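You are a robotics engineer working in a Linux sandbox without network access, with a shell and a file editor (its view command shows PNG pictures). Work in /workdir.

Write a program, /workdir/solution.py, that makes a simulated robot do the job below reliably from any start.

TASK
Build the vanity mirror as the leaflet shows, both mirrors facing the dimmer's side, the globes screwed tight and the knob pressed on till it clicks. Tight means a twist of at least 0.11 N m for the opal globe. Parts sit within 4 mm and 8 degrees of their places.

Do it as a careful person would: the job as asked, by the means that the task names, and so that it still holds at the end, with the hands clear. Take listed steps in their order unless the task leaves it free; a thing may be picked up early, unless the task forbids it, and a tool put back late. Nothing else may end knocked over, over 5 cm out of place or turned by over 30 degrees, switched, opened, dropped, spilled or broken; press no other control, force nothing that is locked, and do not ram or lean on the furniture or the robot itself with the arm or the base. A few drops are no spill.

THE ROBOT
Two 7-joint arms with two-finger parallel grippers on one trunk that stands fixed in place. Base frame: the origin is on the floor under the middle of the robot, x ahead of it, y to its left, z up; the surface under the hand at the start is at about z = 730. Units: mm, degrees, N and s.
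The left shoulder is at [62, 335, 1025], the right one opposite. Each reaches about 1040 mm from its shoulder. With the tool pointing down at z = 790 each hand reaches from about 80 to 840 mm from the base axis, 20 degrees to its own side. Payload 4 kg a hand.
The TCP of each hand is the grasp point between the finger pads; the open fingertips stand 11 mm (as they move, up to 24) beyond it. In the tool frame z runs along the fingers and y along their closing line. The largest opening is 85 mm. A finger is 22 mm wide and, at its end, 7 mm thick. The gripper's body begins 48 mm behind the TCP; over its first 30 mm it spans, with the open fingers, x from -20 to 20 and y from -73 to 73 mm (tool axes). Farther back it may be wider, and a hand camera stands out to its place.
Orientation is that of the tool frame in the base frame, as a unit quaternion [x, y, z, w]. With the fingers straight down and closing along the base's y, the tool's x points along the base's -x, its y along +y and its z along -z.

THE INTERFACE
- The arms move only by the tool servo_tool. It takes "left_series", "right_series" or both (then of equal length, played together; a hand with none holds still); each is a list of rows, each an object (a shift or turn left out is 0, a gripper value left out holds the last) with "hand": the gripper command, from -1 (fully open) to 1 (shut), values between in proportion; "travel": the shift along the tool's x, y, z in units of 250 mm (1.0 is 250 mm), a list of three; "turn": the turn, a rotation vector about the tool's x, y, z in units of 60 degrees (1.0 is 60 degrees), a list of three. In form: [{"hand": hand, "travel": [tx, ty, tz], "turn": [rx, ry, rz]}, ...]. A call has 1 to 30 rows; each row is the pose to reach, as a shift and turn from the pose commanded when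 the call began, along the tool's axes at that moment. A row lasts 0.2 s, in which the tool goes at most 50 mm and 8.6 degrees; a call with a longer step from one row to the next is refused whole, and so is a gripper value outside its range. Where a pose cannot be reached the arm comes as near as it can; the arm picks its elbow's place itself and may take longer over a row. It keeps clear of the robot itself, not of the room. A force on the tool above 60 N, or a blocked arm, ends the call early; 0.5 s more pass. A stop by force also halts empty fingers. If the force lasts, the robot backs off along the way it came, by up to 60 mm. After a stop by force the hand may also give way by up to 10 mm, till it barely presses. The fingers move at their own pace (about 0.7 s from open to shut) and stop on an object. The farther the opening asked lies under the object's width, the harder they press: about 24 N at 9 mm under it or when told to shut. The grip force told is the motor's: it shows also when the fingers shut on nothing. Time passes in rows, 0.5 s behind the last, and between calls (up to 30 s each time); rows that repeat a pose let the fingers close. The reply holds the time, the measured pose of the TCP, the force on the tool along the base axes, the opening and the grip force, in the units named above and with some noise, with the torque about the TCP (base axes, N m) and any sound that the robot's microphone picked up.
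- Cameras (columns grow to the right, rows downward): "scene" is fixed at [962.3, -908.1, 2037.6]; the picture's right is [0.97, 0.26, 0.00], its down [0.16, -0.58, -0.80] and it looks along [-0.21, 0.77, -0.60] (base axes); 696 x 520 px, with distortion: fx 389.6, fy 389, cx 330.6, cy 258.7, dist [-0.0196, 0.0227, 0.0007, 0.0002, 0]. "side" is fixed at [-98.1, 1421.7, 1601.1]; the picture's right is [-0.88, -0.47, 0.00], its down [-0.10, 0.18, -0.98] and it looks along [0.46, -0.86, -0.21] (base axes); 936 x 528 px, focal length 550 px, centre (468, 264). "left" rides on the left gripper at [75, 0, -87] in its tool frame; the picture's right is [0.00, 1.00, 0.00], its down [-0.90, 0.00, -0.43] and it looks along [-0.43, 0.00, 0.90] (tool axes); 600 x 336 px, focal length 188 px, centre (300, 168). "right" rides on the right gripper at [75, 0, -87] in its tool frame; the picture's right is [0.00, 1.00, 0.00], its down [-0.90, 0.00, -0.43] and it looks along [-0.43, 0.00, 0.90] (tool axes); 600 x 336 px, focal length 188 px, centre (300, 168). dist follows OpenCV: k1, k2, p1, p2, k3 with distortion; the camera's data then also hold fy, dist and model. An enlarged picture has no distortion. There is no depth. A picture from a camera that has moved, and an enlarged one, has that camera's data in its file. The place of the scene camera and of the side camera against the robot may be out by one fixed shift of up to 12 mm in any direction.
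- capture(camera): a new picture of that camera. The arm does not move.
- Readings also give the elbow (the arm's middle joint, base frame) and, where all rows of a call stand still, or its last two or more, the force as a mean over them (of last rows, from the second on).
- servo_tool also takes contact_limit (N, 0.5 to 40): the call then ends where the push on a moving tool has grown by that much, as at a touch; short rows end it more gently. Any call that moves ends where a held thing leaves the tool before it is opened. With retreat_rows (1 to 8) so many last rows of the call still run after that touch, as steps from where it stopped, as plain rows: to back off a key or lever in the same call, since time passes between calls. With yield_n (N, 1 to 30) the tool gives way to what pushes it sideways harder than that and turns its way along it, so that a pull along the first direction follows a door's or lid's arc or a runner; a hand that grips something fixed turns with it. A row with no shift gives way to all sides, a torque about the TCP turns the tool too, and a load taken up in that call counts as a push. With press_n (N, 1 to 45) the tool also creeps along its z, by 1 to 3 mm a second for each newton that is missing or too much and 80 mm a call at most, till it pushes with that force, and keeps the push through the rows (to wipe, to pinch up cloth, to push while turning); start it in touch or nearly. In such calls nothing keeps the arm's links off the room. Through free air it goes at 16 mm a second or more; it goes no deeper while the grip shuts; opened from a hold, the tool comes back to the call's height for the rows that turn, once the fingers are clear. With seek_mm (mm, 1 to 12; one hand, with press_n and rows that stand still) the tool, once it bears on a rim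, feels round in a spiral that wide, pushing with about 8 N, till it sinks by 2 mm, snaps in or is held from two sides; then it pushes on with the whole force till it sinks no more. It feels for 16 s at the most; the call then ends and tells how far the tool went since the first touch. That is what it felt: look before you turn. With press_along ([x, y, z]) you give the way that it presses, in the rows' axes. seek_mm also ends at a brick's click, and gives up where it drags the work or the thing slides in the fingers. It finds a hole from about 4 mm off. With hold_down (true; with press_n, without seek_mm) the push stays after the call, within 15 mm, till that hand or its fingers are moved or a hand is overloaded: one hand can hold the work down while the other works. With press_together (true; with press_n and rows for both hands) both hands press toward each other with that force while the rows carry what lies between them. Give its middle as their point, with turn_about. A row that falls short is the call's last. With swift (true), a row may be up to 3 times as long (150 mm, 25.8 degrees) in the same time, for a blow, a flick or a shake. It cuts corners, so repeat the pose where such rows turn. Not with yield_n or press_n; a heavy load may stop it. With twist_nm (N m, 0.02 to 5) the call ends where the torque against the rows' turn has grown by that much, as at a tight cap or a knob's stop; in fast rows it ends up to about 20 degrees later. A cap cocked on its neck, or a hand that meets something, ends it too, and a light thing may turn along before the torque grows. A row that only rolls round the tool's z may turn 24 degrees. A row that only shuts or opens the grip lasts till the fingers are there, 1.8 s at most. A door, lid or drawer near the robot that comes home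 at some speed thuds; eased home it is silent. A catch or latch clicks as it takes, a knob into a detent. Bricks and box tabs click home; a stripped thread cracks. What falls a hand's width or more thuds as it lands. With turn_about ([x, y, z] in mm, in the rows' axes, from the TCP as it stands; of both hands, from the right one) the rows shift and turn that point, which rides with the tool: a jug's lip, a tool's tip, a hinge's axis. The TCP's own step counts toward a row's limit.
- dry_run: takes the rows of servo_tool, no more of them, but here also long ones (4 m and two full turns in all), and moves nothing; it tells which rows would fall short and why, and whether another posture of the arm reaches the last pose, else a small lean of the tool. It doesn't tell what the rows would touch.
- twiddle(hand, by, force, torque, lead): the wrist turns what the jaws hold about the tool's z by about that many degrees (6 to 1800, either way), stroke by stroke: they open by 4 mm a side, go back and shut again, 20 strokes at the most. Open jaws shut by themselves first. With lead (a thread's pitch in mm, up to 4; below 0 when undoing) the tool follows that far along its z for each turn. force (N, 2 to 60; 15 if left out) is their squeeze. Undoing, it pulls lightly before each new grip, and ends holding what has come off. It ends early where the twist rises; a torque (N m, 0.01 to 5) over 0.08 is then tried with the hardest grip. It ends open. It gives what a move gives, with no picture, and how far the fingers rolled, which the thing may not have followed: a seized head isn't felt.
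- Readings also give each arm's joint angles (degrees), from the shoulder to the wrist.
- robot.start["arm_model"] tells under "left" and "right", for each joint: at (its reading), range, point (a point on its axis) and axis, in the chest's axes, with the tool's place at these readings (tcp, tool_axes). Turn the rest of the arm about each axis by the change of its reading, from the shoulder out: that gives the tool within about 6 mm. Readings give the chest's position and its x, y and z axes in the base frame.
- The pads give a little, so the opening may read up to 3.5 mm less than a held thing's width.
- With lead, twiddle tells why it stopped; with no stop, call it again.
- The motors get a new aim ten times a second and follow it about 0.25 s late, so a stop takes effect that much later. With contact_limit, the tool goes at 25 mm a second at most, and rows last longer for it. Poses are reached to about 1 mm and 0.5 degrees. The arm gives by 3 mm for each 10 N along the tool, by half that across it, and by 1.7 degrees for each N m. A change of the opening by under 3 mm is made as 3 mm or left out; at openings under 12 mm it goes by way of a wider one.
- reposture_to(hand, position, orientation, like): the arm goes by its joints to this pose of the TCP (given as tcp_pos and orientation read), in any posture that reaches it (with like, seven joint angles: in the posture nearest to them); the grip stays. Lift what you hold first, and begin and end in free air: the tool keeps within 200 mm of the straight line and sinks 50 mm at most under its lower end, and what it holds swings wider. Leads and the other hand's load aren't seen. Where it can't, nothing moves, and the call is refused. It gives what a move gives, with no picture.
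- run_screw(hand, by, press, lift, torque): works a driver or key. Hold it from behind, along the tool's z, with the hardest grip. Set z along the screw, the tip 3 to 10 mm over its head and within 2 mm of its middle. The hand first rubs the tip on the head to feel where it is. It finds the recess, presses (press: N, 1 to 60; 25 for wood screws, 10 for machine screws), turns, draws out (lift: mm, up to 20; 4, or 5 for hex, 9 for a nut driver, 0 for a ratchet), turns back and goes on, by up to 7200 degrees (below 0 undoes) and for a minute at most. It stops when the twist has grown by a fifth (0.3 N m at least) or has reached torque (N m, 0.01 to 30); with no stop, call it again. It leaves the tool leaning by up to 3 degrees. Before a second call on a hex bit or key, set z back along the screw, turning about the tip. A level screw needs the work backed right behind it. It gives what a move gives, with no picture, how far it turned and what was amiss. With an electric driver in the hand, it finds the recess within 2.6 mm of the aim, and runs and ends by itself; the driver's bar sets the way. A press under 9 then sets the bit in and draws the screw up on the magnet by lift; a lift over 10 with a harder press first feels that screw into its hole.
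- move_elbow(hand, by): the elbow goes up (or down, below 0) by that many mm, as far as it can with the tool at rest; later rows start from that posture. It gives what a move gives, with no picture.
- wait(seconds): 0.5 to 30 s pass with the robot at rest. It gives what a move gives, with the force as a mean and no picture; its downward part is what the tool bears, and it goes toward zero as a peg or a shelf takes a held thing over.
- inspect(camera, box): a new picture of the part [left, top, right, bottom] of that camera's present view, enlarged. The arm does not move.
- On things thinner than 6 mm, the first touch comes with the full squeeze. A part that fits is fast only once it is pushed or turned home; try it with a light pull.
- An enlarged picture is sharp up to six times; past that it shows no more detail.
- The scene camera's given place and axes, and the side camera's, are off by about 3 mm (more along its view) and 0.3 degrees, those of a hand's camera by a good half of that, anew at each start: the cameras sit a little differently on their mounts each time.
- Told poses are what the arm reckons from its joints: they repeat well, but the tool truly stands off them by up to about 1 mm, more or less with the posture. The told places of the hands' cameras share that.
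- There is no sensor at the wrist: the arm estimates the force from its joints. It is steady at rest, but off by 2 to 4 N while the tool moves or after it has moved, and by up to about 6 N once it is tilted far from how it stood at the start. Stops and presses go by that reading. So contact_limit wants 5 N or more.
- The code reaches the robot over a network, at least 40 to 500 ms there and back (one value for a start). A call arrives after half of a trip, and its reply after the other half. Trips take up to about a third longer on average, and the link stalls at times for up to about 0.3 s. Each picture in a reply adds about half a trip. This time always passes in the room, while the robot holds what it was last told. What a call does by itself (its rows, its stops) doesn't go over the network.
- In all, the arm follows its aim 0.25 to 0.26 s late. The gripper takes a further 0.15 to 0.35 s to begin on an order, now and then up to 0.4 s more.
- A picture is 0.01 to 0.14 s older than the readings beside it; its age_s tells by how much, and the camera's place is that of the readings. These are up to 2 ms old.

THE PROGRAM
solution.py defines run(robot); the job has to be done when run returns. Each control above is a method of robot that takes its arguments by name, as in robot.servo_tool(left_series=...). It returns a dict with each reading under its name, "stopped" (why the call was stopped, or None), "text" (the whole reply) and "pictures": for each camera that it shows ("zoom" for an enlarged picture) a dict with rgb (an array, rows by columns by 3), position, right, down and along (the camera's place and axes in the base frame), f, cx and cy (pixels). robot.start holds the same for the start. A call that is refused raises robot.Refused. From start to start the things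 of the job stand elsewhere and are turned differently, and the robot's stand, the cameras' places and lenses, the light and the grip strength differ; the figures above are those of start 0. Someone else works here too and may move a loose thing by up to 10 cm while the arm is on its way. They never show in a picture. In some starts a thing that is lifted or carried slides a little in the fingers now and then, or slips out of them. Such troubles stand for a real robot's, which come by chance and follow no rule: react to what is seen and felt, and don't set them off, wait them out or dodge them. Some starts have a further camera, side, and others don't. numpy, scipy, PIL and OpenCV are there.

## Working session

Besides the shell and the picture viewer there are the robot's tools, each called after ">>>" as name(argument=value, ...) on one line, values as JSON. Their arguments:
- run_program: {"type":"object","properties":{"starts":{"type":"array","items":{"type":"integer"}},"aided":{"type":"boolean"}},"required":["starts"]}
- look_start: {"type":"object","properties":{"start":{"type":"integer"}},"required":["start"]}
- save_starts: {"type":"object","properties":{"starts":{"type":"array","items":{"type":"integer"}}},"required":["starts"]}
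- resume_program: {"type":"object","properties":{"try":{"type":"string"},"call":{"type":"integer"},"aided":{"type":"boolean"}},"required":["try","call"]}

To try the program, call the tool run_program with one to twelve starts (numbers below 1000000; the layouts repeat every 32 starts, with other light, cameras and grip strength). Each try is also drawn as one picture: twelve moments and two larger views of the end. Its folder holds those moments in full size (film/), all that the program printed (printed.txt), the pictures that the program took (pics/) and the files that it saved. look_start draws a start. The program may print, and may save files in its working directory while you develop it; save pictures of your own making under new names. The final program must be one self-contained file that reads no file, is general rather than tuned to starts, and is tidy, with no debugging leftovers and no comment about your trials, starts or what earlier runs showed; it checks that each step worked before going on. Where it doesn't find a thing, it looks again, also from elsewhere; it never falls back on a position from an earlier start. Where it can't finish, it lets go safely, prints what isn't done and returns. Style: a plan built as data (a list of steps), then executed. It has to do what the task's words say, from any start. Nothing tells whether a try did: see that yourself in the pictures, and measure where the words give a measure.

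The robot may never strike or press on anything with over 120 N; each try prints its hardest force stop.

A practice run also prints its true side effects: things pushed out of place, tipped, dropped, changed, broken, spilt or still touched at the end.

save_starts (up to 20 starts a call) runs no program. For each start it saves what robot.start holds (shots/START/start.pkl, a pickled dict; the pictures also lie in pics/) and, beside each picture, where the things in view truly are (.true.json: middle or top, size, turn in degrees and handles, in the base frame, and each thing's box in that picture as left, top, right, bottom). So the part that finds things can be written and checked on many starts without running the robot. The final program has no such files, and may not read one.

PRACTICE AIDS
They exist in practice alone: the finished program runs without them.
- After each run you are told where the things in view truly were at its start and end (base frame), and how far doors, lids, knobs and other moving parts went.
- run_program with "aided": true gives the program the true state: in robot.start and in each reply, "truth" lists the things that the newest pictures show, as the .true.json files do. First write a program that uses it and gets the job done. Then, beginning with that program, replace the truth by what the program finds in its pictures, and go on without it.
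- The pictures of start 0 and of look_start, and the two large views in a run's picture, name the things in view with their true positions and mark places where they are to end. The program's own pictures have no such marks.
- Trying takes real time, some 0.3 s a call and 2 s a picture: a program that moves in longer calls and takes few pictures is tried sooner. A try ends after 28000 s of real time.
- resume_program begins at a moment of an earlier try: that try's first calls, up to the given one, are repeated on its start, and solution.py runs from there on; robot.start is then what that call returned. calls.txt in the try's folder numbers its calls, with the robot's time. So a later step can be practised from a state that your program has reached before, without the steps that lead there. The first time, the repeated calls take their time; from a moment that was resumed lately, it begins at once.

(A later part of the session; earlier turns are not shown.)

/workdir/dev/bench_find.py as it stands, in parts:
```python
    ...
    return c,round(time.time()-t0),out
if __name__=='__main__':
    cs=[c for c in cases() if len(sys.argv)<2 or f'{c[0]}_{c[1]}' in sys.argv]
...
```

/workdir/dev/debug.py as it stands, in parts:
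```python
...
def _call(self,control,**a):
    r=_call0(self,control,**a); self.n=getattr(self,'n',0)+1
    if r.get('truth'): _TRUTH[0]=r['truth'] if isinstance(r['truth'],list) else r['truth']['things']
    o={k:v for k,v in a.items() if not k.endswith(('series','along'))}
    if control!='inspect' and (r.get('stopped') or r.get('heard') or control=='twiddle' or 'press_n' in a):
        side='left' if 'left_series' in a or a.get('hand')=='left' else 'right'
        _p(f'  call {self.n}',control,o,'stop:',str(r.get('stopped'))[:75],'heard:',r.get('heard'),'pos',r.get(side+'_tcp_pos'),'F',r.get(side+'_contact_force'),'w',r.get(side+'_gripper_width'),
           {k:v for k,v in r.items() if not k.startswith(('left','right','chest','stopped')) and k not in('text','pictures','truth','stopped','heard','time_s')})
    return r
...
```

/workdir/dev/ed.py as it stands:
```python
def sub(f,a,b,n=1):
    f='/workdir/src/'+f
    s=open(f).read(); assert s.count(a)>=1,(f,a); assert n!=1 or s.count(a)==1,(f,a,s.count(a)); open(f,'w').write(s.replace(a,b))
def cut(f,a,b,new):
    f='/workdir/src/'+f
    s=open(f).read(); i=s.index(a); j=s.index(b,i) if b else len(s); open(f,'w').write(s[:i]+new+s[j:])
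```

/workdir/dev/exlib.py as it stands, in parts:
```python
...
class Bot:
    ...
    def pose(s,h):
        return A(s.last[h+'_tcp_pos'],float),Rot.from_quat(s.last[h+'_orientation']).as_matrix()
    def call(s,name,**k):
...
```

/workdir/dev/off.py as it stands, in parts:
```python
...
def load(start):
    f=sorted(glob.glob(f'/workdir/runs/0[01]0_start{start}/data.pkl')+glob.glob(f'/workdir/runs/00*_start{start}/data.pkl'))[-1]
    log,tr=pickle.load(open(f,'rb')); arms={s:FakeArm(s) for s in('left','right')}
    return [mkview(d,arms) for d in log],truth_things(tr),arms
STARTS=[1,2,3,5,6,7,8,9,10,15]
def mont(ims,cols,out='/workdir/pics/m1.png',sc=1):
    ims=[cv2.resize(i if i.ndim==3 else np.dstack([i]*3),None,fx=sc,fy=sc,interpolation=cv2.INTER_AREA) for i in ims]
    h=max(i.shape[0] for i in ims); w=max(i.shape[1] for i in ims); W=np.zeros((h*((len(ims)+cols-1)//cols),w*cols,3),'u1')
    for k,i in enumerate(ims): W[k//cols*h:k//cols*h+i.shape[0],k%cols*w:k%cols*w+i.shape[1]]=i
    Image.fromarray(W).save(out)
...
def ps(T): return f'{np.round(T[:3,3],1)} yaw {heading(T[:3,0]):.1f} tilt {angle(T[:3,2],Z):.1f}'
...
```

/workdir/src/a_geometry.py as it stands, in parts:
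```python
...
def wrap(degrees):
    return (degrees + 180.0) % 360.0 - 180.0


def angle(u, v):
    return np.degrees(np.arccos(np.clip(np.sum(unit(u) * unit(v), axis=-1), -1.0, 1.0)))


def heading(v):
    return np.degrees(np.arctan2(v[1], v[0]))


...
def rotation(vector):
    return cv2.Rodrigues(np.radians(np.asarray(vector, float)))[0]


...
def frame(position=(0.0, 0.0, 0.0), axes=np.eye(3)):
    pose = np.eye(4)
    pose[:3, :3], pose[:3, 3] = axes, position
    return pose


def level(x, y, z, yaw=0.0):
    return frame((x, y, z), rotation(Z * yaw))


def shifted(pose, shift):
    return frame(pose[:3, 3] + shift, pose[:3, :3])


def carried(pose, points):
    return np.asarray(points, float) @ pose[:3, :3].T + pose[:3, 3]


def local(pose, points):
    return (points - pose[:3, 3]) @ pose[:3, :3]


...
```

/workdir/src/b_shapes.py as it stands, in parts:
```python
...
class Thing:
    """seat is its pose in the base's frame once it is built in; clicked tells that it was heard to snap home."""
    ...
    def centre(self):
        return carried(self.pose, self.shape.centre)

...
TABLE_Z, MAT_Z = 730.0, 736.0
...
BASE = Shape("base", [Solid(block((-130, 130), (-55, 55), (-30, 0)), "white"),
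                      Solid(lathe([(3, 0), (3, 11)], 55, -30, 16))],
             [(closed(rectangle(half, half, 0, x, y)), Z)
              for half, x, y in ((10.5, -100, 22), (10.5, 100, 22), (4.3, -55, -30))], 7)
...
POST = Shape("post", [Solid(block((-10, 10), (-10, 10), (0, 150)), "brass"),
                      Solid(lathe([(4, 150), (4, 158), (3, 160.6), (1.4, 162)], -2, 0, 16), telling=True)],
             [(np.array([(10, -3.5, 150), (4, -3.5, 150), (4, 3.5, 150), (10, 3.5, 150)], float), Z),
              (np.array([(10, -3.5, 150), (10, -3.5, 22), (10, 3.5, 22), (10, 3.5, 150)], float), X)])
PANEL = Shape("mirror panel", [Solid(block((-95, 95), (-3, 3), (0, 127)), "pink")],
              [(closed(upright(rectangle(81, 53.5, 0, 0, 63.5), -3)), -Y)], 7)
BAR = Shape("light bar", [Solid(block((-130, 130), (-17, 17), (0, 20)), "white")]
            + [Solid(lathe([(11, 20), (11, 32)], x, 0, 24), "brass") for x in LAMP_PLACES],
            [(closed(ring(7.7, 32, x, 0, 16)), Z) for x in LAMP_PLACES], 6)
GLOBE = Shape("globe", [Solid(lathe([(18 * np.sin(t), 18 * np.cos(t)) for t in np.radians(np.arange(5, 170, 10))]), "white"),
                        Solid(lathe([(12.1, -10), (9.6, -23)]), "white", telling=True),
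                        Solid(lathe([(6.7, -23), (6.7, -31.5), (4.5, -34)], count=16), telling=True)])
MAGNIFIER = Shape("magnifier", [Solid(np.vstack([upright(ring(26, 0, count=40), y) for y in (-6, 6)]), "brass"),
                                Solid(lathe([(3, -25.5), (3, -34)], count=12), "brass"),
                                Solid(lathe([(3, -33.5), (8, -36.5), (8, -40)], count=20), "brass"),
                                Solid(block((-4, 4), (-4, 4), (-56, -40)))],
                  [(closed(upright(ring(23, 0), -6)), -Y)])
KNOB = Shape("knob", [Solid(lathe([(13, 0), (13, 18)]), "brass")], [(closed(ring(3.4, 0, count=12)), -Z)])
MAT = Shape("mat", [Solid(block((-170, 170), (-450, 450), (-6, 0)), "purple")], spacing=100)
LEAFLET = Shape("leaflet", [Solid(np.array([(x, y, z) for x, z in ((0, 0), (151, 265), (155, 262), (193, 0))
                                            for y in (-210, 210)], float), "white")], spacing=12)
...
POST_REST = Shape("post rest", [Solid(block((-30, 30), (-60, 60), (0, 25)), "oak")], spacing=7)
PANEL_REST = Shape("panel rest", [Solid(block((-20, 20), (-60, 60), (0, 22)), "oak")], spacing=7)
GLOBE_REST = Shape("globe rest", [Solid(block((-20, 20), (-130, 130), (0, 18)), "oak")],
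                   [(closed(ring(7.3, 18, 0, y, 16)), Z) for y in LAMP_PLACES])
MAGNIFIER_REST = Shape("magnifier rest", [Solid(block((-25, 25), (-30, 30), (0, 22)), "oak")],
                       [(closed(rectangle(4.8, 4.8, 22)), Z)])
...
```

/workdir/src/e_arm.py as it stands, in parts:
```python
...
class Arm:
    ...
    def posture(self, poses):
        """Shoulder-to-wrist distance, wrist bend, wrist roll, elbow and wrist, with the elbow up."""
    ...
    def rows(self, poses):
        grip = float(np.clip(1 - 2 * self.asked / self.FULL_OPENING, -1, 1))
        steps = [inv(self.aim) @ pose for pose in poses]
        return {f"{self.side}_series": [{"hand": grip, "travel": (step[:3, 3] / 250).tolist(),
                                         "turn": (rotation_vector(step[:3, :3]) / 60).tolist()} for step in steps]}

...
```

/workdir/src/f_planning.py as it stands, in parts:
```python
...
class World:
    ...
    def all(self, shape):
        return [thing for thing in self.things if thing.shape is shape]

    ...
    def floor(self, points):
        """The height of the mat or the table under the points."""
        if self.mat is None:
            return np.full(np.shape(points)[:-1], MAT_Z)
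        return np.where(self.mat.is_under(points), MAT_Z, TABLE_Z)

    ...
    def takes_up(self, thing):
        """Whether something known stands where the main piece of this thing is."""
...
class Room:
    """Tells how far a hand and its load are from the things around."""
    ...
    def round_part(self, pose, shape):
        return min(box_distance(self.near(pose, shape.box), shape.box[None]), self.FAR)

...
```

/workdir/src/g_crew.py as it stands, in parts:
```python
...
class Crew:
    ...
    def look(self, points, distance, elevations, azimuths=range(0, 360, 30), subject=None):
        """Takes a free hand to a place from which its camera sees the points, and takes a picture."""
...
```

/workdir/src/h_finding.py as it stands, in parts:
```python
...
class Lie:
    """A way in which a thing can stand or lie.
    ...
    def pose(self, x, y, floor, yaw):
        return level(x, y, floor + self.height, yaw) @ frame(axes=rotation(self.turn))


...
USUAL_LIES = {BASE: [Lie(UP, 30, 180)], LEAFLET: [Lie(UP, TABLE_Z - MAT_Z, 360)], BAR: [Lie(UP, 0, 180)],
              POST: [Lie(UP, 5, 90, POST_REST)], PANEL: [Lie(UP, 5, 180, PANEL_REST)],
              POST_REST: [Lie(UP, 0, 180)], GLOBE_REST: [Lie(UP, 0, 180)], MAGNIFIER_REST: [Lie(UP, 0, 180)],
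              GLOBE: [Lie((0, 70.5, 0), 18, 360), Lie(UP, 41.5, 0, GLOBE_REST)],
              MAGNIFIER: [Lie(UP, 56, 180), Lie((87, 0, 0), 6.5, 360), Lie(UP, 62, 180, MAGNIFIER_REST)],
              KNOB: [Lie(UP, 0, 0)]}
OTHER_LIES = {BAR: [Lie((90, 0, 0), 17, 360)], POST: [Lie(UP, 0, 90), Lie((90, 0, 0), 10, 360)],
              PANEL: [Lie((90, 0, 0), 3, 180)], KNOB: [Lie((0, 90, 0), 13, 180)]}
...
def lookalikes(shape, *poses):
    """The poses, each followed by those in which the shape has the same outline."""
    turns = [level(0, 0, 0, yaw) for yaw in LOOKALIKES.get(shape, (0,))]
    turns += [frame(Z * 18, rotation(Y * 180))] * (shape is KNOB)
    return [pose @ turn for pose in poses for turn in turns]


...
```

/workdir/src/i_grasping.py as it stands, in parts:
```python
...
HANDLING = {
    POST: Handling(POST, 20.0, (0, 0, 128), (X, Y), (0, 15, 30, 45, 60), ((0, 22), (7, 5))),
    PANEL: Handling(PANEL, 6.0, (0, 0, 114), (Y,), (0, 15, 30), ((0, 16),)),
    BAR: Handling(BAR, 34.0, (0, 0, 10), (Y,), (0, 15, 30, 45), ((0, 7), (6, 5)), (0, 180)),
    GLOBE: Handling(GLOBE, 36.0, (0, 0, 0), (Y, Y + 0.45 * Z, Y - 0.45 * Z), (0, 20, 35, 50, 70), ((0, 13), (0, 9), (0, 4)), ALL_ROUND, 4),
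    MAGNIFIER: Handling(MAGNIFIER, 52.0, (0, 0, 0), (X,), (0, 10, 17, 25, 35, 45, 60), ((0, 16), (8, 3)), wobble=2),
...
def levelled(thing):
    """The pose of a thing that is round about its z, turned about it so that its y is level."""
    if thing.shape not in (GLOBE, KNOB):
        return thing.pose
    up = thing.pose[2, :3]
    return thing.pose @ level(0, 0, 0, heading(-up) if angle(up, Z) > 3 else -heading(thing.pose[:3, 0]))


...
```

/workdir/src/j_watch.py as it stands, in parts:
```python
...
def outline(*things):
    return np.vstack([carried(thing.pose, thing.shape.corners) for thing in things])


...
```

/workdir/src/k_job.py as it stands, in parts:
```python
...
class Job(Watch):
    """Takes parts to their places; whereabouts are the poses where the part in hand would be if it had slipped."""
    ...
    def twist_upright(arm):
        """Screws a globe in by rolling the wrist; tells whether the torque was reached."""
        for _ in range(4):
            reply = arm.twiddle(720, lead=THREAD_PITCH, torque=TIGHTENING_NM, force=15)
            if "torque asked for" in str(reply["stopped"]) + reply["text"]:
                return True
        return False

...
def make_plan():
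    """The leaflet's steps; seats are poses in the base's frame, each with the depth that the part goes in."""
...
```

View /workdir/runs/020_start1/film.png

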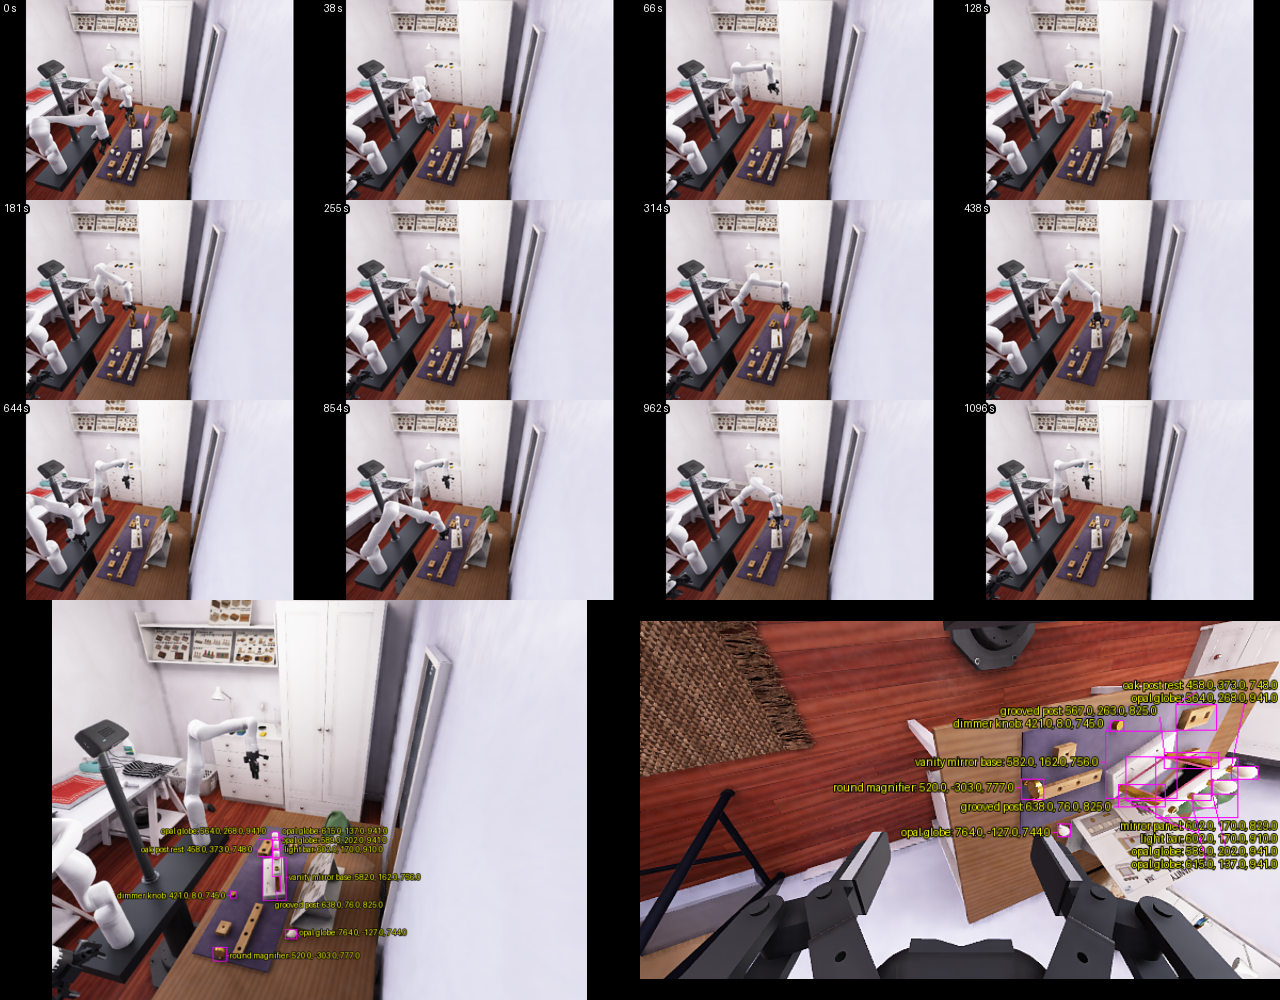

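```bash
cd /workdir; cat dev/truth.py; ls shots; ls shots/3; python - <<'E'
import json,glob
f=sorted(glob.glob('/workdir/shots/3/**/*.true.json',recursive=True)); print(f)
d=json.load(open(f[0])); print(str(d)[:1500])
E
```

```text
def truth_things(things):
    table={'vanity mirror base':(BASE,10,0),'grooved post':(POST,-81,0),'mirror panel':(PANEL,-63.5,0),'light bar':(BAR,-16,0),'round magnifier':(MAGNIFIER,15,0),
    'opal globe':(GLOBE,3,0),'dimmer knob':(KNOB,-9,0),'oak magnifier rest':(MAGNIFIER_REST,-11,90),'purple work mat':(MAT,3,90),'oak globe rest':(GLOBE_REST,-9,90),
    'oak post rest':(POST_REST,-12,90),'oak mirror rest':(PANEL_REST,-11,90),'vanity mirror leaflet':(LEAFLET,-133,90)}
    out=[]
    for t in things:
        if t['name'] not in table: continue
        sh,dz,dy=table[t['name']]; c=t['centre']; T=level(c[0],c[1],c[2]+dz,t['yaw']+dy)
        if sh is LEAFLET: T=T@frame((-96.5,0,0))
        th=Thing(sh,T); th.raw=t; out.append(th)
    return out
0
1
10
11
12
13
14
15
2
3
4
5
6
7
8
9
pics
start.pkl
['/workdir/shots/3/pics/000_left.true.json', '/workdir/shots/3/pics/000_right.true.json', '/workdir/shots/3/pics/000_scene.true.json', '/workdir/shots/3/pics/000_side.true.json']
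{'time_s': 0.0, 'things': [{'name': 'vanity mirror base', 'centre': [575.0, 36.0, 756.0], 'size': [260.0, 110.0, 41.0], 'yaw': 164.0, 'tilt': 0, 'foot_top_z': [736.0, 777.0], 'box': [224, 65, 304, 204]}, {'name': 'grooved post', 'centre': [514.0, 328.0, 822.0], 'size': [20.0, 20.0, 162.0], 'yaw': -90.0, 'tilt': 0, 'foot_top_z': [741.0, 903.0], 'box': [407, 108, 485, 140]}, {'name': 'grooved post', 'centre': [514.0, 258.0, 822.0], 'size': [20.0, 20.0, 162.0], 'yaw': 180.0, 'tilt': 0, 'foot_top_z': [741.0, 903.0], 'box': [370, 108, 425, 140]}, {'name': 'mirror panel', 'centre': [669.0, 343.0, 804.0], 'size': [190.0, 6.0, 127.0], 'yaw': -90.0, 'tilt': 0, 'foot_top_z': [741.0, 868.0], 'box': [357, 181, 491, 221]}, {'name': 'light bar', 'centre': [697.0, -353.0, 752.0], 'size': [260.0, 34.0, 32.0], 'yaw': -80.0, 'tilt': 0, 'foot_top_z': [736.0, 768.0], 'box': [41, 177, 157, 209]}, {'name': 'round magnifier', 'centre': [497.0, -139.0, 777.0], 'size': [52.0, 16.0, 82.0], 'yaw': 33.0, 'tilt': 0, 'foot_top_z': [736.0, 818.0], 'box': [125, 90, 170, 122]}, {'name': 'opal globe', 'centre': [441.0, -284.0, 750.0], 'size': [36.0, 36.0, 52.0], 'yaw': 136.0, 'tilt': 70, 'foot_top_z': [721.0, 779.0], 'box': [51, 53, 84, 86]}, {'name': 'opal globe', 'centre': [571.0, -185.0, 750.0], 'size': [36.0, 36.0, 52.0], 'yaw': -132.0, 'tilt': 71, 'foot_top_z': [719.0, 782.0], 'box': [141, 132, 164, 150]}, {'name': 'opal globe', 'centre': [749.0, -145.0, 750.0], 'size': [36.0, 36.0, 52.0], 'yaw': -53.0, 
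```

```bash
cd /workdir; grep -n "SHORT" runs/020_start*/debug.txt | cut -c1-260; sed -n '1,400p' runs/020_start3/calls.txt | tail -2; grep -n "^55[0-6]\b\|^ *55[0-6]" runs/020_start3/calls.txt | cut -c1-200
```

```text
runs/020_start10/debug.txt:547:1219   SHORT left call 589 14/0 goal 506.6,94.0,828.0 y4.7 t170.1 j0 [23.5, 47.1, -2.0, 82.3, -4.1, 59.3, -27.3] j [23.6, 46.3, -2.1, 82.5, -4.1, 59.9, -27.5] model [np.float64(561.0), np.float64(62.0), np.float64(-26.0), array([
runs/020_start10/debug.txt:554:1236   SHORT left call 600 14/0 goal 494.7,92.2,830.5 y-10.4 t155.5 j0 [22.2, 56.9, -5.4, 64.8, -2.1, 82.1, -15.1] j [22.3, 56.3, -5.5, 64.9, -2.1, 82.8, -15.2] model [np.float64(624.0), np.float64(84.0), np.float64(-13.0), array
runs/020_start3/debug.txt:453:1209   SHORT right call 554 4/39 goal 513.1,-256.0,853.9 y-90.2 t180.0 j0 [18.0, 32.1, 16.0, 99.7, 165.3, -50.3, -155.1] j [47.9, 88.1, 117.5, 101.2, 97.4, -117.5, -175.4] model [np.float64(480.0), np.float64(47.0), np.float64(99.
runs/020_start3/debug.txt:457:1211   SHORT right call 555 85/1 goal 512.5,-256.3,1000.0 y-50.9 t178.9 j0 [47.9, 88.1, 117.5, 101.2, 97.4, -117.5, -175.4] j [47.9, 80.8, 119.1, 97.5, 103.7, -117.9, -175.3] model [np.float64(540.0), np.float64(71.0), np.float64(
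runs/020_start3/debug.txt:460:1212   SHORT right call 556 57/1 goal 511.3,-257.9,1000.0 y-50.6 t179.0 j0 [47.9, 80.8, 119.1, 97.5, 103.7, -117.9, -175.3] j [47.9, 76.9, 119.3, 95.4, 107.0, -117.9, -175.2] model [np.float64(537.0), np.float64(70.0), np.float64(
runs/020_start3/debug.txt:463:1214   SHORT right call 557 39/1 goal 509.0,-260.3,1000.0 y-50.0 t178.9 j0 [47.9, 76.9, 119.3, 95.4, 107.0, -117.9, -175.2] j [48.3, 74.1, 119.4, 94.1, 109.0, -117.5, -175.6] model [np.float64(536.0), np.float64(70.0), np.float64(
runs/020_start3/debug.txt:466:1215   SHORT right call 558 25/1 goal 508.4,-261.4,1001.5 y-50.0 t178.8 j0 [48.3, 74.1, 119.4, 94.1, 109.0, -117.5, -175.6] j [48.1, 72.4, 119.9, 92.8, 110.4, -118.1, -175.4] model [np.float64(534.0), np.float64(70.0), np.float64(
runs/020_start3/debug.txt:501:1265   SHORT right call 604 16/46 goal 512.8,-255.6,853.5 y-90.1 t180.0 j0 [34.6, 42.8, 41.4, 94.8, 148.7, -61.0, -172.1] j [47.1, 87.4, 112.1, 92.4, 100.2, -117.5, -175.3] model [np.float64(479.0), np.float64(47.0), np.float64(99
runs/020_start3/debug.txt:505:1267   SHORT right call 605 98/0 goal 515.5,-243.9,1000.0 y-44.9 t171.9 j0 [47.1, 87.4, 112.1, 92.4, 100.2, -117.5, -175.3] j [47.1, 79.9, 113.0, 89.5, 106.9, -118.0, -175.4] model [np.float64(579.0), np.float64(82.0), np.float64(
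runs/020_start4/debug.txt:552:1428   SHORT right call 619 10/0 goal 288.7,-63.4,830.8 y119.5 t154.7 j0 [60.2, 37.6, -9.3, 112.0, 32.6, 52.2, 26.1] j [59.6, 36.2, -9.9, 111.8, 32.0, 53.5, 27.2] model [np.float64(423.0), np.float64(53.0), np.float64(-34.0), arra
runs/020_start5/debug.txt:518:1368   SHORT left call 620 15/0 goal 661.4,131.3,830.2 y-110.8 t154.6 j0 [24.9, 60.6, -12.6, 57.8, 38.0, 72.0, 63.8] j [24.8, 60.2, -12.8, 57.6, 37.7, 72.6, 64.4] model [np.float64(646.0), np.float64(71.0), np.float64(70.0), array
runs/020_start6/debug.txt:380:767   SHORT right call 377 6/0 goal 646.5,214.7,963.1 y28.1 t122.2 j0 [14.3, 55.4, -31.4, 65.9, -38.4, 29.7, 49.4] j [13.9, 56.2, -32.2, 66.1, -38.5, 28.9, 50.5] model [np.float64(615.0), np.float64(42.0), np.float64(-67.0), array
runs/020_start6/debug.txt:385:770   SHORT right call 381 5/0 goal 646.6,214.9,982.5 y28.0 t122.2 j0 [13.9, 56.2, -32.2, 66.1, -38.5, 28.9, 50.5] j [14.4, 55.2, -31.2, 65.6, -38.1, 30.1, 48.9] model [np.float64(619.0), np.float64(43.0), np.float64(-64.0), array
runs/020_start6/debug.txt:409:790   SHORT right call 405 6/1 goal 646.6,215.0,962.9 y30.4 t121.8 j0 [13.3, 57.2, -32.7, 63.8, -37.5, 32.4, 51.1] j [13.0, 57.7, -33.5, 64.2, -37.7, 31.5, 52.3] model [np.float64(622.0), np.float64(45.0), np.float64(-68.0), array
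runs/020_start6/debug.txt:414:793   SHORT right call 409 6/0 goal 646.8,215.7,982.1 y29.9 t121.3 j0 [13.0, 57.7, -33.5, 64.2, -37.7, 31.5, 52.3] j [13.7, 56.8, -32.3, 63.4, -37.1, 32.8, 50.5] model [np.float64(625.0), np.float64(46.0), np.float64(-65.0), array
runs/020_start6/debug.txt:438:811   SHORT right call 433 5/1 goal 648.4,215.2,962.9 y32.0 t121.3 j0 [13.1, 58.4, -33.2, 61.0, -36.2, 35.9, 52.1] j [12.7, 59.1, -34.0, 61.6, -36.4, 34.9, 53.2] model [np.float64(630.0), np.float64(48.0), np.float64(-68.0), array
runs/020_start6/debug.txt:443:814   SHORT right call 437 6/0 goal 647.7,215.7,982.0 y32.2 t120.9 j0 [12.7, 59.1, -34.0, 61.6, -36.4, 34.9, 53.2] j [13.2, 58.2, -33.0, 60.9, -36.0, 36.0, 51.6] model [np.float64(633.0), np.float64(49.0), np.float64(-66.0), array
runs/020_start6/debug.txt:481:845   SHORT right call 475 5/0 goal 649.7,215.1,963.0 y35.8 t121.3 j0 [13.1, 59.8, -33.3, 58.1, -34.6, 39.4, 52.5] j [12.8, 60.4, -34.0, 58.5, -34.8, 38.6, 53.6] model [np.float64(641.0), np.float64(52.0), np.float64(-68.0), array
runs/020_start6/debug.txt:486:848   SHORT right call 479 6/0 goal 649.4,215.5,982.2 y35.2 t121.0 j0 [12.8, 60.4, -34.0, 58.5, -34.8, 38.6, 53.6] j [13.2, 59.6, -33.2, 57.7, -34.3, 39.7, 52.1] model [np.float64(644.0), np.float64(52.0), np.float64(-66.0), array
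runs/020_start6/debug.txt:703:1464   SHORT left call 797 18/0 goal 688.3,185.2,830.6 y-95.7 t154.9 j0 [20.7, 65.2, -9.7, 46.4, 33.0, 79.8, 61.1] j [20.6, 65.0, -9.8, 46.2, 32.7, 80.3, 61.7] model [np.float64(678.0), np.float64(80.0), np.float64(65.0), array([ 
runs/020_start9/debug.txt:510:1252   SHORT right call 564 17/1 goal 526.0,4.9,830.7 y164.0 t154.6 j0 [38.7, 45.5, -14.1, 93.9, 52.9, 42.2, 75.8] j [38.1, 45.1, -14.8, 93.6, 52.0, 43.1, 77.1] model [np.float64(508.0), np.float64(38.0), np.float64(-87.0), array(
399 665.2 s move_elbow
400 666.1 s move_elbow
550:550 1198.2 s servo_tool
551:551 1200.0 s servo_tool
552:552 1203.6 s servo_tool
553:553 1205.7 s move_elbow
554:554 1208.9 s servo_tool
555:555 1211.0 s servo_tool
556:556 1212.4 s servo_tool
```

```bash
cd /workdir; ls runs/020_start3 | head -20; ls runs/020_start3/pics | tail -4; f=$(ls runs/020_start3/pics/*.json | tail -1); cat $f | head -c 900; echo; python - <<'E'
import pickle
s=pickle.load(open('/workdir/shots/3/start.pkl','rb'))
for k,v in s['arm_model']['right'].items(): print(k,v)
E
grep -n "^[0-9]* [a-z_]* (call\|plan " runs/020_start3/debug.txt | grep -v "close_views\|sight\|locate_base\|lower" | sed -n '60,140p' | cut -c1-120 | tr '\n' '|'
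```

```text
calls.txt
data.pkl
debug.txt
film
film.png
pics
printed.txt
solution.py
650_zoom.json
650_zoom.png
653_zoom.json
653_zoom.png
{"position": [511.5, -179.8, 890.0], "right": [1.0, -0.0014, 0.0019], "down": [-0.0021, -0.9027, 0.4303], "along": [0.0011, -0.4303, -0.9027], "f": 461.2, "cx": 298.8, "cy": 46.6, "age_s": 0.027}
at [-45.26, 35.61, -85.98, 89.24, 35.54, 88.24, 138.98]
range [[-175.0, 175.0], [-126.0, 126.0], [-175.0, 175.0], [2.0, 145.0], [-175.0, 175.0], [-117.0, 117.0], [-175.0, 175.0]]
point [[60.0, -330.0, -128.4], [56.2, -333.8, 0.0], [137.9, -425.3, 171.0], [220.8, -508.3, 345.8], [374.6, -367.6, 343.2], [454.4, -297.9, 340.0], [454.4, -297.7, 172.6]]
axis [[0.0, 0.0, 1.0], [0.7103, 0.7039, 0.0], [-0.4099, 0.4136, -0.813], [-0.5211, 0.6254, 0.5809], [-0.7541, -0.6561, 0.03], [-0.6564, 0.7544, -0.0001], [-0.0006, -0.0004, 1.0]]
slides [False, False, False, False, False, False, False]
tcp [454.5, -297.7, 30.5]
tool_axes [[-1.0, -0.0001, -0.0006], [-0.0001, 1.0, 0.0004], [0.0006, 0.0004, -1.0]]
360:785   plan globe [ 570. -185.  752.] cost 32.8 cpu 1.0 left direct lean 14 tilt 70|361:785   plan globe [ 682. -104.  752.] cost 41.5 cpu 0.8 right direct lean 7 tilt 72|362:785 examine (call 415) globe|369:798   plan globe [ 571. -186.  751.] cost 35.6 cpu 0.8 right direct lean 31 tilt 42|370:798 pick_up (call 421) globe |373:826 put_down (call 433) right |387:840 let_go (call 449) right|388:844 check_seat (call 451) globe |392:844 screw_tight (call 453) |396:968 check_seat (call 467) globe |400:968 build_in (call 469) globe  |403:968 examine (call 471) globe|410:999   plan globe [ 683. -104.  751.] cost 35.4 cpu 0.7 right direct lean 17 tilt 54|411:999 pick_up (call 483) globe |414:1023 put_down (call 494) right |428:1044 let_go (call 510) right|429:1048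 check_seat (call 512) globe |433:1048 screw_tight (call 514) |437:1161 check_seat (call 527) globe |441:1161 build_in (call 529) magnifier  |444:1161 examine (call 531) magnifier|448:1173   plan magnifier [ 497. -138.  777.] cost 0.0 cpu 0.8 right STOP 513.1,-256.0,798.1 y179.8 t0.0 lean 0 tilt 0|449:1173 pick_up (call 538) magnifier |452:1200 put_down (call 551) right |456:1209 recover (call 554)|459:1211 recover (call 555)|462:1212 recover (call 556)|465:1214 recover (call 557)|469:1215 set_aside (call 560) right|470:1215 put_down (call 560) right |488:1234 let_go (call 581) right|489:1238 build_in (call 583) magnifier  |492:1238 examine (call 585) magnifier|496:1244   plan magnifier [ 513. -255.  783.] cost 9.5 cpu 0.7 right STOP 512.8,-255.6,797.8 y179.9 t0.0 lean 0 tilt 0|497:1244 pick_up (call 591) magnifier |500:1258 put_down (call 601) right |504:1265 recover (call 604)|508:1272 let_go (call 606) right|
```

```bash
cd /workdir; export PYTHONPATH=$PYTHONPATH:/workdir/dev; cat > dev/lay.py <<'E'
from off import *
def seen_truth(s):
    d={}
    for f in glob.glob(f'/workdir/shots/{s}/pics/*.true.json'):
        for t in json.load(open(f))['things']: d[(t['name'],tuple(t['centre']))]=t
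    return list(d.values())
E
python - <<'E'
from lay import *
for s in range(16):
    T=seen_truth(s); m=[t for t in T if 'mat' in t['name']]
    if not m: print(s,'no mat'); continue
    m=m[0]; M=level(*m['centre'],m['yaw']+90)
    out=f"{s} mat {m['centre'][:2]} {m['yaw']+90:.0f} | "
    for k in ('base','leaflet','light bar','round mag','opal','knob'):
        for t in T:
            if k in t['name']:
                c=local(M,np.array(t['centre'])); out+=f"{k[:4]} {c[0]:.0f},{c[1]:.0f} y{wrap(t['yaw']-m['yaw']-90):.0f}"+(f" t{t['tilt']}" if t['tilt'] not in(0,70,71) else '')+(' z%d'%t['centre'][2] if k=='round mag' else '')+'; '
    print(out)
print(set(t['name'] for s in range(16) for t in seen_truth(s)))
E
```

```text
0 mat [492.0, 70.0] -1 | base 19,-40 y6; leaf 298,4 y-88; ligh 198,-345 y55 t3; roun -147,-378 y101 z777; opal -42,-355 y-164; opal -143,-162 y-142; opal -156,-245 y170; opal -72,-431 y-66; knob -48,-176 y77; 
1 mat [546.0, 144.0] 1 | base 36,17 y-70; ligh 119,-290 y-90; roun -34,-446 y6 z777; opal -139,-199 y-116; opal -75,-204 y35; opal 23,-395 y-61; opal 213,-275 y146; knob -127,-134 y13; 
2 mat [430.0, 80.0] 1 | base 12,5 y-15; leaf 313,-15 y-91; ligh -0,-465 y5 t8; roun -40,-290 y-56 z777; opal -65,-127 y-61; opal 54,-137 y-141; opal 92,-249 y33; opal 190,-384 y42; knob 154,-298 y-34; 
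3 mat [599.0, 63.0] 0 | base -24,-27 y164; ligh 98,-416 y-80; roun -102,-202 y33 z777; opal -158,-347 y136; opal -28,-248 y-132; opal 150,-208 y-53; opal 84,-168 y138; knob -178,-189 y-114 t19; 
4 mat [388.0, -34.0] -2 | base -45,-1 y-118; leaf 301,25 y-88; ligh 136,-179 y89; roun -83,-435 y-164 z777; opal -103,-249 y163; opal -37,-190 y-111; opal 108,-382 y-175; opal 229,-241 y-43; knob -158,-171 y62; 
5 mat [595.0, 130.0] 0 | base 26,51 y-21; ligh 162,-340 y-57; roun -181,-130 y-22 z771; opal 129,-110 y-110; opal -114,-91 y80; opal -155,-177 y102; opal -68,-252 y-87; knob 124,-177 y36; 
6 mat [587.0, 138.0] 1 | base 39,54 y23; ligh 127,-246 y93; roun -48,-292 y-54 z777; opal 72,-189 y30; opal 25,-254 y-90; opal 23,-449 y-141 t69; opal -106,-409 y12; knob -128,-122 y-173; 
7 mat [456.0, 18.0] 0 | base -32,-42 y-17; leaf 284,25 y-90; ligh 195,-348 y-180 t2; roun -45,-299 y-146 z777; opal -55,-439 y-36; opal 206,-285 y-47; opal -150,-172 y86; opal -210,-323 y166; knob -180,-246 y102 t17; 
8 mat [447.0, 91.0] 1 | base -19,12 y-175; ligh 119,-290 y-90; roun 224,-315 y-73 t92 z737; opal -90,-176 y-153; opal -95,-107 y53; opal 138,-120 y3; opal -22,-416 y94; knob -27,-226 y-70; 
9 mat [533.0, 57.0] -1 | base 25,-1 y-90; leaf 311,22 y-91; ligh 178,-324 y42 t3; roun -165,-107 y-16 z777; opal 118,-132 y-131; opal -11,-245 y-57; opal -59,-420 y18; opal 116,-184 y48; knob -167,-168 y-165; 
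10 mat [431.0, 27.0] -1 | base 35,10 y96; ligh 118,-334 y-92; roun 201,-349 y123 z771; opal -22,-190 y-74; opal -141,-246 y45; opal 193,-278 y-124 t80; opal -76,-430 y75; knob -128,-106 y97; 
11 mat [542.0, 67.0] -1 | base -71,17 y83; ligh 118,-291 y-90; roun -166,-287 y-115 z777; opal 189,-319 y-163; opal -151,-371 y49; opal 149,-110 y7; opal -25,-313 y99; knob -169,-203 y32; 
12 mat [435.0, 89.0] 0 | base -139,-42 y-92; leaf 298,10 y-91; ligh 127,-371 y94; roun 94,-135 y7 z777; opal -99,-228 y167; opal 106,-516 y98; opal 31,-115 y64; opal 235,-293 y4; knob -132,-408 y-153; 
13 mat [447.0, 182.0] -1 | base 28,-32 y16; leaf 289,3 y-89; ligh 181,-380 y31 t3; roun -130,-266 y-120 z777; opal -28,-416 y-16; opal -158,-90 y146; opal -70,-269 y28; opal -141,-357 y52; knob -119,-157 y-17; 
14 mat [489.0, 66.0] 0 | base -17,54 y173; leaf 303,-13 y-92; ligh 119,-398 y98; roun -39,-294 y143 z777; opal -95,-399 y-118; opal 8,-111 y-63; opal -114,-155 y-171; opal -70,-493 y-146; knob -130,-226 y-148; 
15 mat [536.0, 104.0] 1 | base -36,-55 y-17; ligh 122,-289 y-90; roun -135,-175 y13 z777; opal 229,-251 y-96; opal 67,-369 y40 t110; opal -28,-442 y-123; opal -194,-242 y-77; knob -88,-240 y150; 
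{'dimmer knob', 'round magnifier', 'opal globe', 'vanity mirror leaflet', 'oak post rest', 'purple work mat', 'oak globe rest', 'vanity mirror base', 'grooved post', 'mirror panel', 'oak mirror rest', 'light bar', 'oak magnifier rest'}
```

```bash
cd /workdir; export PYTHONPATH=$PYTHONPATH:/workdir/dev; cat > dev/sim.py <<'E'
"""planning harness: python sim.py first last [mode]"""
from off import *
import copy,traceback
START=pickle.load(open('/workdir/shots/3/start.pkl','rb'))
def layout(seed,mode='usual'):
    r=np.random.default_rng(seed); w=World(); U=r.uniform
    M=level(U(385,605),U(-40,185),MAT_Z,U(-2,2)); w.mat=Thing(MAT,M)
    def add(sh,x,y,z,yaw): t=Thing(sh,M@level(x,y,z,yaw)); w.things.append(t); return t
    add(LEAFLET,U(285,315)-96.5,U(-25,25),-6,U(-2,2))
    add(POST_REST,-85,230,0,0); add(PANEL_REST,70,280,0,0); add(GLOBE_REST,25,-290,0,0); add(MAGNIFIER_REST,-85,-320,0,0)
    add(POST,-85,265,5,-90); add(POST,-85,195,5,180); add(PANEL,70,280,5,-90)
    def free(t,gap):
        R=Room(w); 
        if t.shape is GLOBE: return min(norm(np.vstack(R.clouds)-p,axis=1).min()-q for p,q in((t.pose[:3,3],18),(carried(t.pose,(0,0,-24)),10)))>gap
        return R.round_part(t.pose,t.shape)>gap and not w.takes_up(t)
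    while 1:
        b=Thing(BASE,M@level(U(-75,40) if U()<.9 else U(-140,-75),U(-55,55),30,U(-180,180)))
        if free(b,15): break
    w.things.append(b); w.base=b
    for sh in (BAR,MAGNIFIER,GLOBE,GLOBE,GLOBE,GLOBE,KNOB):
        lie=USUAL_LIES[sh][0]
        if sh is MAGNIFIER and U()<.2: lie=USUAL_LIES[sh][1]
        if mode=='fallen' and sh is KNOB: lie=OTHER_LIES[KNOB][0]
        if mode=='fallen' and sh is MAGNIFIER: lie=USUAL_LIES[sh][1]
        for k in range(3000):
            p=carried(M,(U(-210,235),U(-500,-90),0)); t=Thing(sh,lie.pose(*p[:2],w.floor(p),U(-180,180)))
            if sh is MAGNIFIER and U()<.5: t.pose=t.pose@level(0,0,0,180)
            if sh is KNOB and mode=='fallen' and U()<.5: t.pose=lookalikes(KNOB,level(*p[:2],w.floor(p),0))[1]
            under=w.floor(carried(t.pose,sh.corners*(.6,.6,1)))
            if under.max()>w.floor(p): t.pose=shifted(t.pose,Z*(6 if sh is BAR else 0))
            if local(M,carried(t.pose,sh.corners))[:,0].min()<-225 or norm(p[:2])>795: continue
            if sh is not BAR and under.min()!=under.max(): continue
            if free(t,U(1,20) if sh is GLOBE else 15): break
        else: raise RuntimeError('crowded')
        w.things.append(t)
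    if mode=='fallen':
        t=w.all(POST)[0]; w.things.remove(t)
        while 1:
            p=carried(M,(U(-130,130),U(-100,380),0)); t.pose=OTHER_LIES[POST][1].pose(*p[:2],MAT_Z,U(-180,180))@level(0,0,0,90*r.integers(4))
            if w.floor(outline(t)).min()==MAT_Z and free(t,5): break
        w.things.append(t)
    return w
class Fake:
    class Refused(Exception): pass
    def __init__(s):
        s.start=dict(START); s.r={k:v for k,v in START.items() if k.startswith(('left','right','chest'))}; s.job=None; s.rows=0; s.low=99
    def reply(s): return dict(s.r,stopped=None,text='torque asked for',heard='snap')
    def move_elbow(s,**k): return s.reply()
    def twiddle(s,**k): return s.reply()
    def servo_tool(s,left_series=None,right_series=None,**o):
        side='left' if left_series else 'right'; rows=left_series or right_series; arm=s.job.arms[side=='right']; P=arm.pose; roll=arm.roll
        for row in rows:
            Q=P@frame(np.array(row['travel'])*250,rotation(np.array(row['turn'])*60)); roll+=wrap(arm.posture(Q)[2]-roll); s.rows+=1
            sp,bend=arm.posture(Q)[:2]
            if abs(roll)>172 or sp>arm.upper+arm.fore-3 or bend>115: s.job.notes.append(f'LIMIT roll {roll:.0f} span {sp:.0f} bend {bend:.0f}')
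        s.r=dict(s.r); s.r[side+'_tcp_pos']=Q[:3,3].tolist(); s.r[side+'_orientation']=Rotation.from_matrix(Q[:3,:3]).as_quat().tolist()
        w=(1-rows[-1]['hand'])/2*85.2
        s.r[side+'_gripper_width']=max(w,s.job.width) if w<s.job.width else w
        s.r[side+'_joint angles']=[0,0,0,90,0,60,roll*arm.roll_sign]
        return s.reply()
class SimJob(Job):
    width=0
    def picture(s,arm,points): return None
    def close_views(s,thing):
        d=170+0.7*thing.shape.radius; s.look(outline(thing),d,(80,65,55),subject=thing)
        az=[heading(levelled(thing)[:3,1])+t for t in (0,30,150,180,210,330)]; s.look(outline(thing),d,(50,60,40),az,subject=thing); return []
    def examine(s,thing):
        if not s.quick: s.close_views(thing)
        return True
    def confirm(s,arm,part): s.width=HANDLING[part.shape].width; return np.eye(4)
    def sight(s,arm,place): arm.load.pose=arm.pose@arm.in_hand
    def sees_base(s,views): return True
    def sits_at(s,*a): return True
    def let_go(s,arm):
        part=arm.load; Job.let_go(s,arm); part.pose=shifted(part.pose,Z*(1 if s.place.depth else 3)); s.width=0
    def put_down(s,arm,place):
        s.place=place; s.moves.append(arm.load.shape.name[:4]+('' if place.host is s.world.base else '>rest' if place.host else '>mat')+f'{angle(arm.in_hand[2,:3],-Z):.0f}'); Job.put_down(s,arm,place)
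    def twist_leaning(s,*a): s.moves.append('LEAN'); return True
    def go(s,arm,pose):
        if s.quick: s.link.robot.servo_tool(**arm.rows([pose])); s.link.readings=s.link.robot.reply(); arm.aim=pose; s.notes.clear(); s.link.readings[arm.side+'_joint angles'][6]=arm.posture(pose)[2]*arm.roll_sign
        else: Job.go(s,arm,pose)
    def park(s,arm):
        if not s.quick: Job.park(s,arm)
def setup(seed,mode='usual',quick=True):
    rb=Fake(); j=SimJob(rb); rb.job=j; j.world=layout(seed,mode) if isinstance(seed,int) else seed; j.notes=[]; j.moves=[]; j.quick=quick
    for a in j.arms: rb.r[a.side+'_joint angles']=[0,0,0,90,0,60,a.posture(a.pose)[2]*a.roll_sign]
    j.link.readings=rb.reply(); return j
def play(j,stop_at=None):
    for st in make_plan()[2:]:
        if stop_at and stop_at in st.title: return st
        try: st.action(j,*st.arguments)
        except (Trouble,Fatal) as e:
            lo=[np.round(t.centre) for t in j.world.things if st.arguments and t.shape is st.arguments[0] and t.seat is None]
            return f'FAIL {st.title}: {e} {lo} base {ps(j.world.base.pose)}'
    return 'ok'
def plot(w,out='/workdir/pics/m1.png',extra=()):
    im=np.full((900,1300,3),255,'u1')
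    def px(p): return np.round(np.stack([700-p[:,1],950-p[:,0]],1)).astype(np.int32)
    for t in [w.mat]+sorted(w.things,key=lambda t:t.centre[2]):
        for so in t.shape.solids:
            h=cv2.convexHull(px(carried(t.pose,so.corners))); cv2.fillConvexPoly(im,h,dict(white=(230,230,230),brass=(220,180,0),oak=(160,110,60),pink=(255,150,180),purple=(170,150,210)).get(so.tone,(90,90,90))); cv2.polylines(im,[h],True,(0,0,0))
    Image.fromarray(im[::1,150:1250]).save(out)
if __name__=='__main__':
    mode=sys.argv[3] if len(sys.argv)>3 else 'usual'
    for seed in range(int(sys.argv[1]),int(sys.argv[2])):
        t0=time.process_time()
        try: j=setup(seed,mode,'full' not in sys.argv); r=play(j)
        except Exception: r=traceback.format_exc()[-500:]
        print(seed,r,'|',' '.join(j.moves),'|',j.notes[:2],f'{time.process_time()-t0:.0f}s',j.link.robot.rows,flush=True)
E
python - <<'E'
from ed import *
sub('h_finding.py','Lie((87, 0, 0), 6.5, 360)','Lie((92, 0, 0), 6.8, 360)')
E
export OMP_NUM_THREADS=1 OPENBLAS_NUM_THREADS=1; (timeout 400 python dev/sim.py 0 20 > /tmp/s0.txt 2>&1 &) ; timeout 400 python dev/sim.py 20 40 > /tmp/s1.txt 2>&1; sleep 10; cat /tmp/s0.txt /tmp/s1.txt | cut -c1-330
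```

```text
0 ok | post0 post0 mirr0 ligh0 glob35 glob35 glob35 glob50 magn>rest10 magn25 knob17 | [] 10s 674
1 FAIL stand the magnifier in the base: no grasp takes the magnifier to its place [array([ 722., -131.,  737.])] base [469.8 180.  766. ] yaw -171.5 tilt 0.0 | post0 post0 mirr0 ligh0 glob35 glob54 glob35 glob42 | [] 4s 499
2 ok | post0 post0 mirr0 ligh0 glob35 glob50 glob35 glob50 magn35 knob17 | [] 9s 628
3 ok | post0 post0 mirr0 ligh15 glob35 glob35 glob35 glob35 magn>rest0 magn25 knob17 | [] 8s 680
4 ok | post0 post0 mirr0 ligh0 glob50 glob50 glob70 glob72 magn25 knob17 | [] 11s 631
5 ok | post0 post0 mirr0 ligh0 glob35 glob35 glob70 glob20 magn>rest10 magn25 knob17 | [] 12s 679
6 FAIL lay the light bar on the posts: no grasp takes the light bar to its place [array([ 431., -101.,  752.])] base [466.5  57.4 766. ] yaw -136.3 tilt 0.0 | post0 post0 mirr0 | [] 0s 200
7 FAIL lay the light bar on the posts: no grasp takes the light bar to its place [array([ 594., -319.,  746.])] base [541.3 194.9 766. ] yaw -10.4 tilt 0.0 | post0 post0 mirr0 | [] 0s 200
8 FAIL stand the magnifier in the base: no grasp takes the magnifier to its place [array([ 559., -147.,  743.])] base [424.3 139.3 766. ] yaw -8.3 tilt 0.0 | post0 post0 mirr0 ligh0 glob35 glob35 glob50 glob70 | [] 2s 501
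9 FAIL lay the light bar on the posts: no grasp takes the light bar to its place [array([ 586., -449.,  746.])] base [607.4 -27.3 766. ] yaw -22.2 tilt 0.0 | post0 post15 mirr15 | [] 0s 198
10 ok | post15 post0 mirr15 ligh0 glob70 LEAN glob70 LEAN glob54 glob54 magn45 knob17 | [] 15s 632
11 ok | post0 post0 mirr0 ligh15 glob72 glob54 glob72 glob70 magn10 knob17 | [] 17s 631
12 ok | post0 post0 mirr0 ligh0 glob35 glob50 glob70 glob70 magn25 knob17 | [] 11s 633
13 ok | post0 post0 mirr0 ligh0 glob35 glob50 glob50 glob70 magn45 knob17 | [] 8s 631
14 ok | post0 post0 mirr0 ligh0 glob50 glob50 glob70 glob72 magn25 knob17 | [] 9s 628
15 ok | post0 post0 mirr0 ligh0 glob20 glob35 glob70 glob50 magn>rest0 magn25 knob10 | [] 9s 679
16 ok | post0 post0 mirr0 ligh0 glob35 glob35 glob70 glob70 magn>rest60 magn25 knob17 | [] 8s 680
17 ok | post15 post0 mirr0 ligh0 glob20 LEAN glob35 glob35 glob70 magn>rest0 magn25 knob17 | [] 9s 680
18 ok | post0 post0 mirr0 ligh0 glob35 glob70 glob70 glob54 magn17 knob17 | [] 11s 636
19 ok | post0 post0 mirr0 ligh0 glob35 glob35 glob35 glob42 magn25 knob17 | [] 8s 630
20 ok | post0 post0 mirr0 ligh0 glob20 glob35 glob35 glob35 magn45 knob17 | [] 10s 629
21 FAIL stand the magnifier in the base: no grasp takes the magnifier to its place [array([621.,   0., 743.])] base [439.1  88.1 766. ] yaw 57.0 tilt 0.0 | post0 post0 mirr0 ligh0 glob35 glob42 glob70 glob42 | [] 6s 499
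22 FAIL lay the light bar on the posts: no grasp takes the light bar to its place [array([ 512., -476.,  746.])] base [485.4 -45.1 766. ] yaw 18.3 tilt 0.0 | post0 post0 mirr0 | [] 0s 200
23 ok | post0 post0 mirr0 ligh0 glob35 glob35 glob35 glob72 magn25 knob17 | [] 10s 630
24 ok | post0 post0 mirr0 ligh0 glob20 glob50 glob50 glob54 magn45 knob17 | [] 13s 630
25 FAIL set globe 4 in its socket: no grasp takes the globe to its place [array([ 219., -284.,  745.])] base [330.7 -79.8 766. ] yaw -99.9 tilt 0.0 | post0 post0 mirr0 ligh0 glob20 glob50 glob70 | [] 6s 436
26 ok | post0 post0 mirr0 ligh0 glob50 glob20 glob72 glob50 magn25 knob17 | [] 17s 629
27 ok | post0 post0 mirr0 ligh0 glob35 glob70 glob70 glob42 magn>rest0 magn25 knob17 | [] 16s 684
28 ok | post0 post0 mirr0 ligh30 glob20 glob35 glob50 glob72 magn>rest0 magn10 knob17 | [] 15s 678
29 ok | post0 post15 mirr0 ligh0 glob35 glob42 glob72 glob72 magn>rest0 magn17 knob35 | [] 12s 678
30 FAIL lay the light bar on the posts: no grasp takes the light bar to its place [array([ 607., -385.,  746.])] base [374.2  47.2 766. ] yaw 31.3 tilt 0.0 | post0 post0 mirr0 | [] 0s 200
31 ok | post0 post0 mirr15 ligh15 glob50 glob70 LEAN glob50 glob72 magn>rest10 magn25 knob17 | [] 9s 677
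32 ok | post15 post0 mirr0 ligh0 glob50 glob50 glob35 glob70 magn>rest17 magn17 knob17 | [] 10s 682
33 ok | post0 post0 mirr0 ligh0 glob20 glob50 glob70 glob54 magn25 knob17 | [] 13s 630
34 ok | post0 post15 mirr0 ligh0 glob35 glob50 glob50 glob35 magn25 knob17 | [] 16s 628
35 FAIL stand the magnifier in the base: no grasp takes the magnifier to its place [array([365., -58., 743.])] base [487.8  98.2 766. ] yaw 147.3 tilt 0.0 | post0 post0 mirr0 ligh0 glob35 glob35 glob42 glob54 | [] 7s 500
36 ok | post0 post0 mirr0 ligh0 glob20 glob>rest70 glob0 glob70 glob72 magn17 knob17 | [] 17s 678
37 ok | post0 post0 mirr0 ligh0 glob35 glob35 glob35 glob35 magn>rest45 magn25 knob17 | [] 10s 674
38 ok | post0 post0 mirr0 ligh0 glob35 glob70 glob72 glob35 magn17 knob17 | [] 15s 630
39 ok | post0 post0 mirr0 ligh0 glob35 glob35 glob70 glob35 magn35 knob17 | [] 8s 629
```

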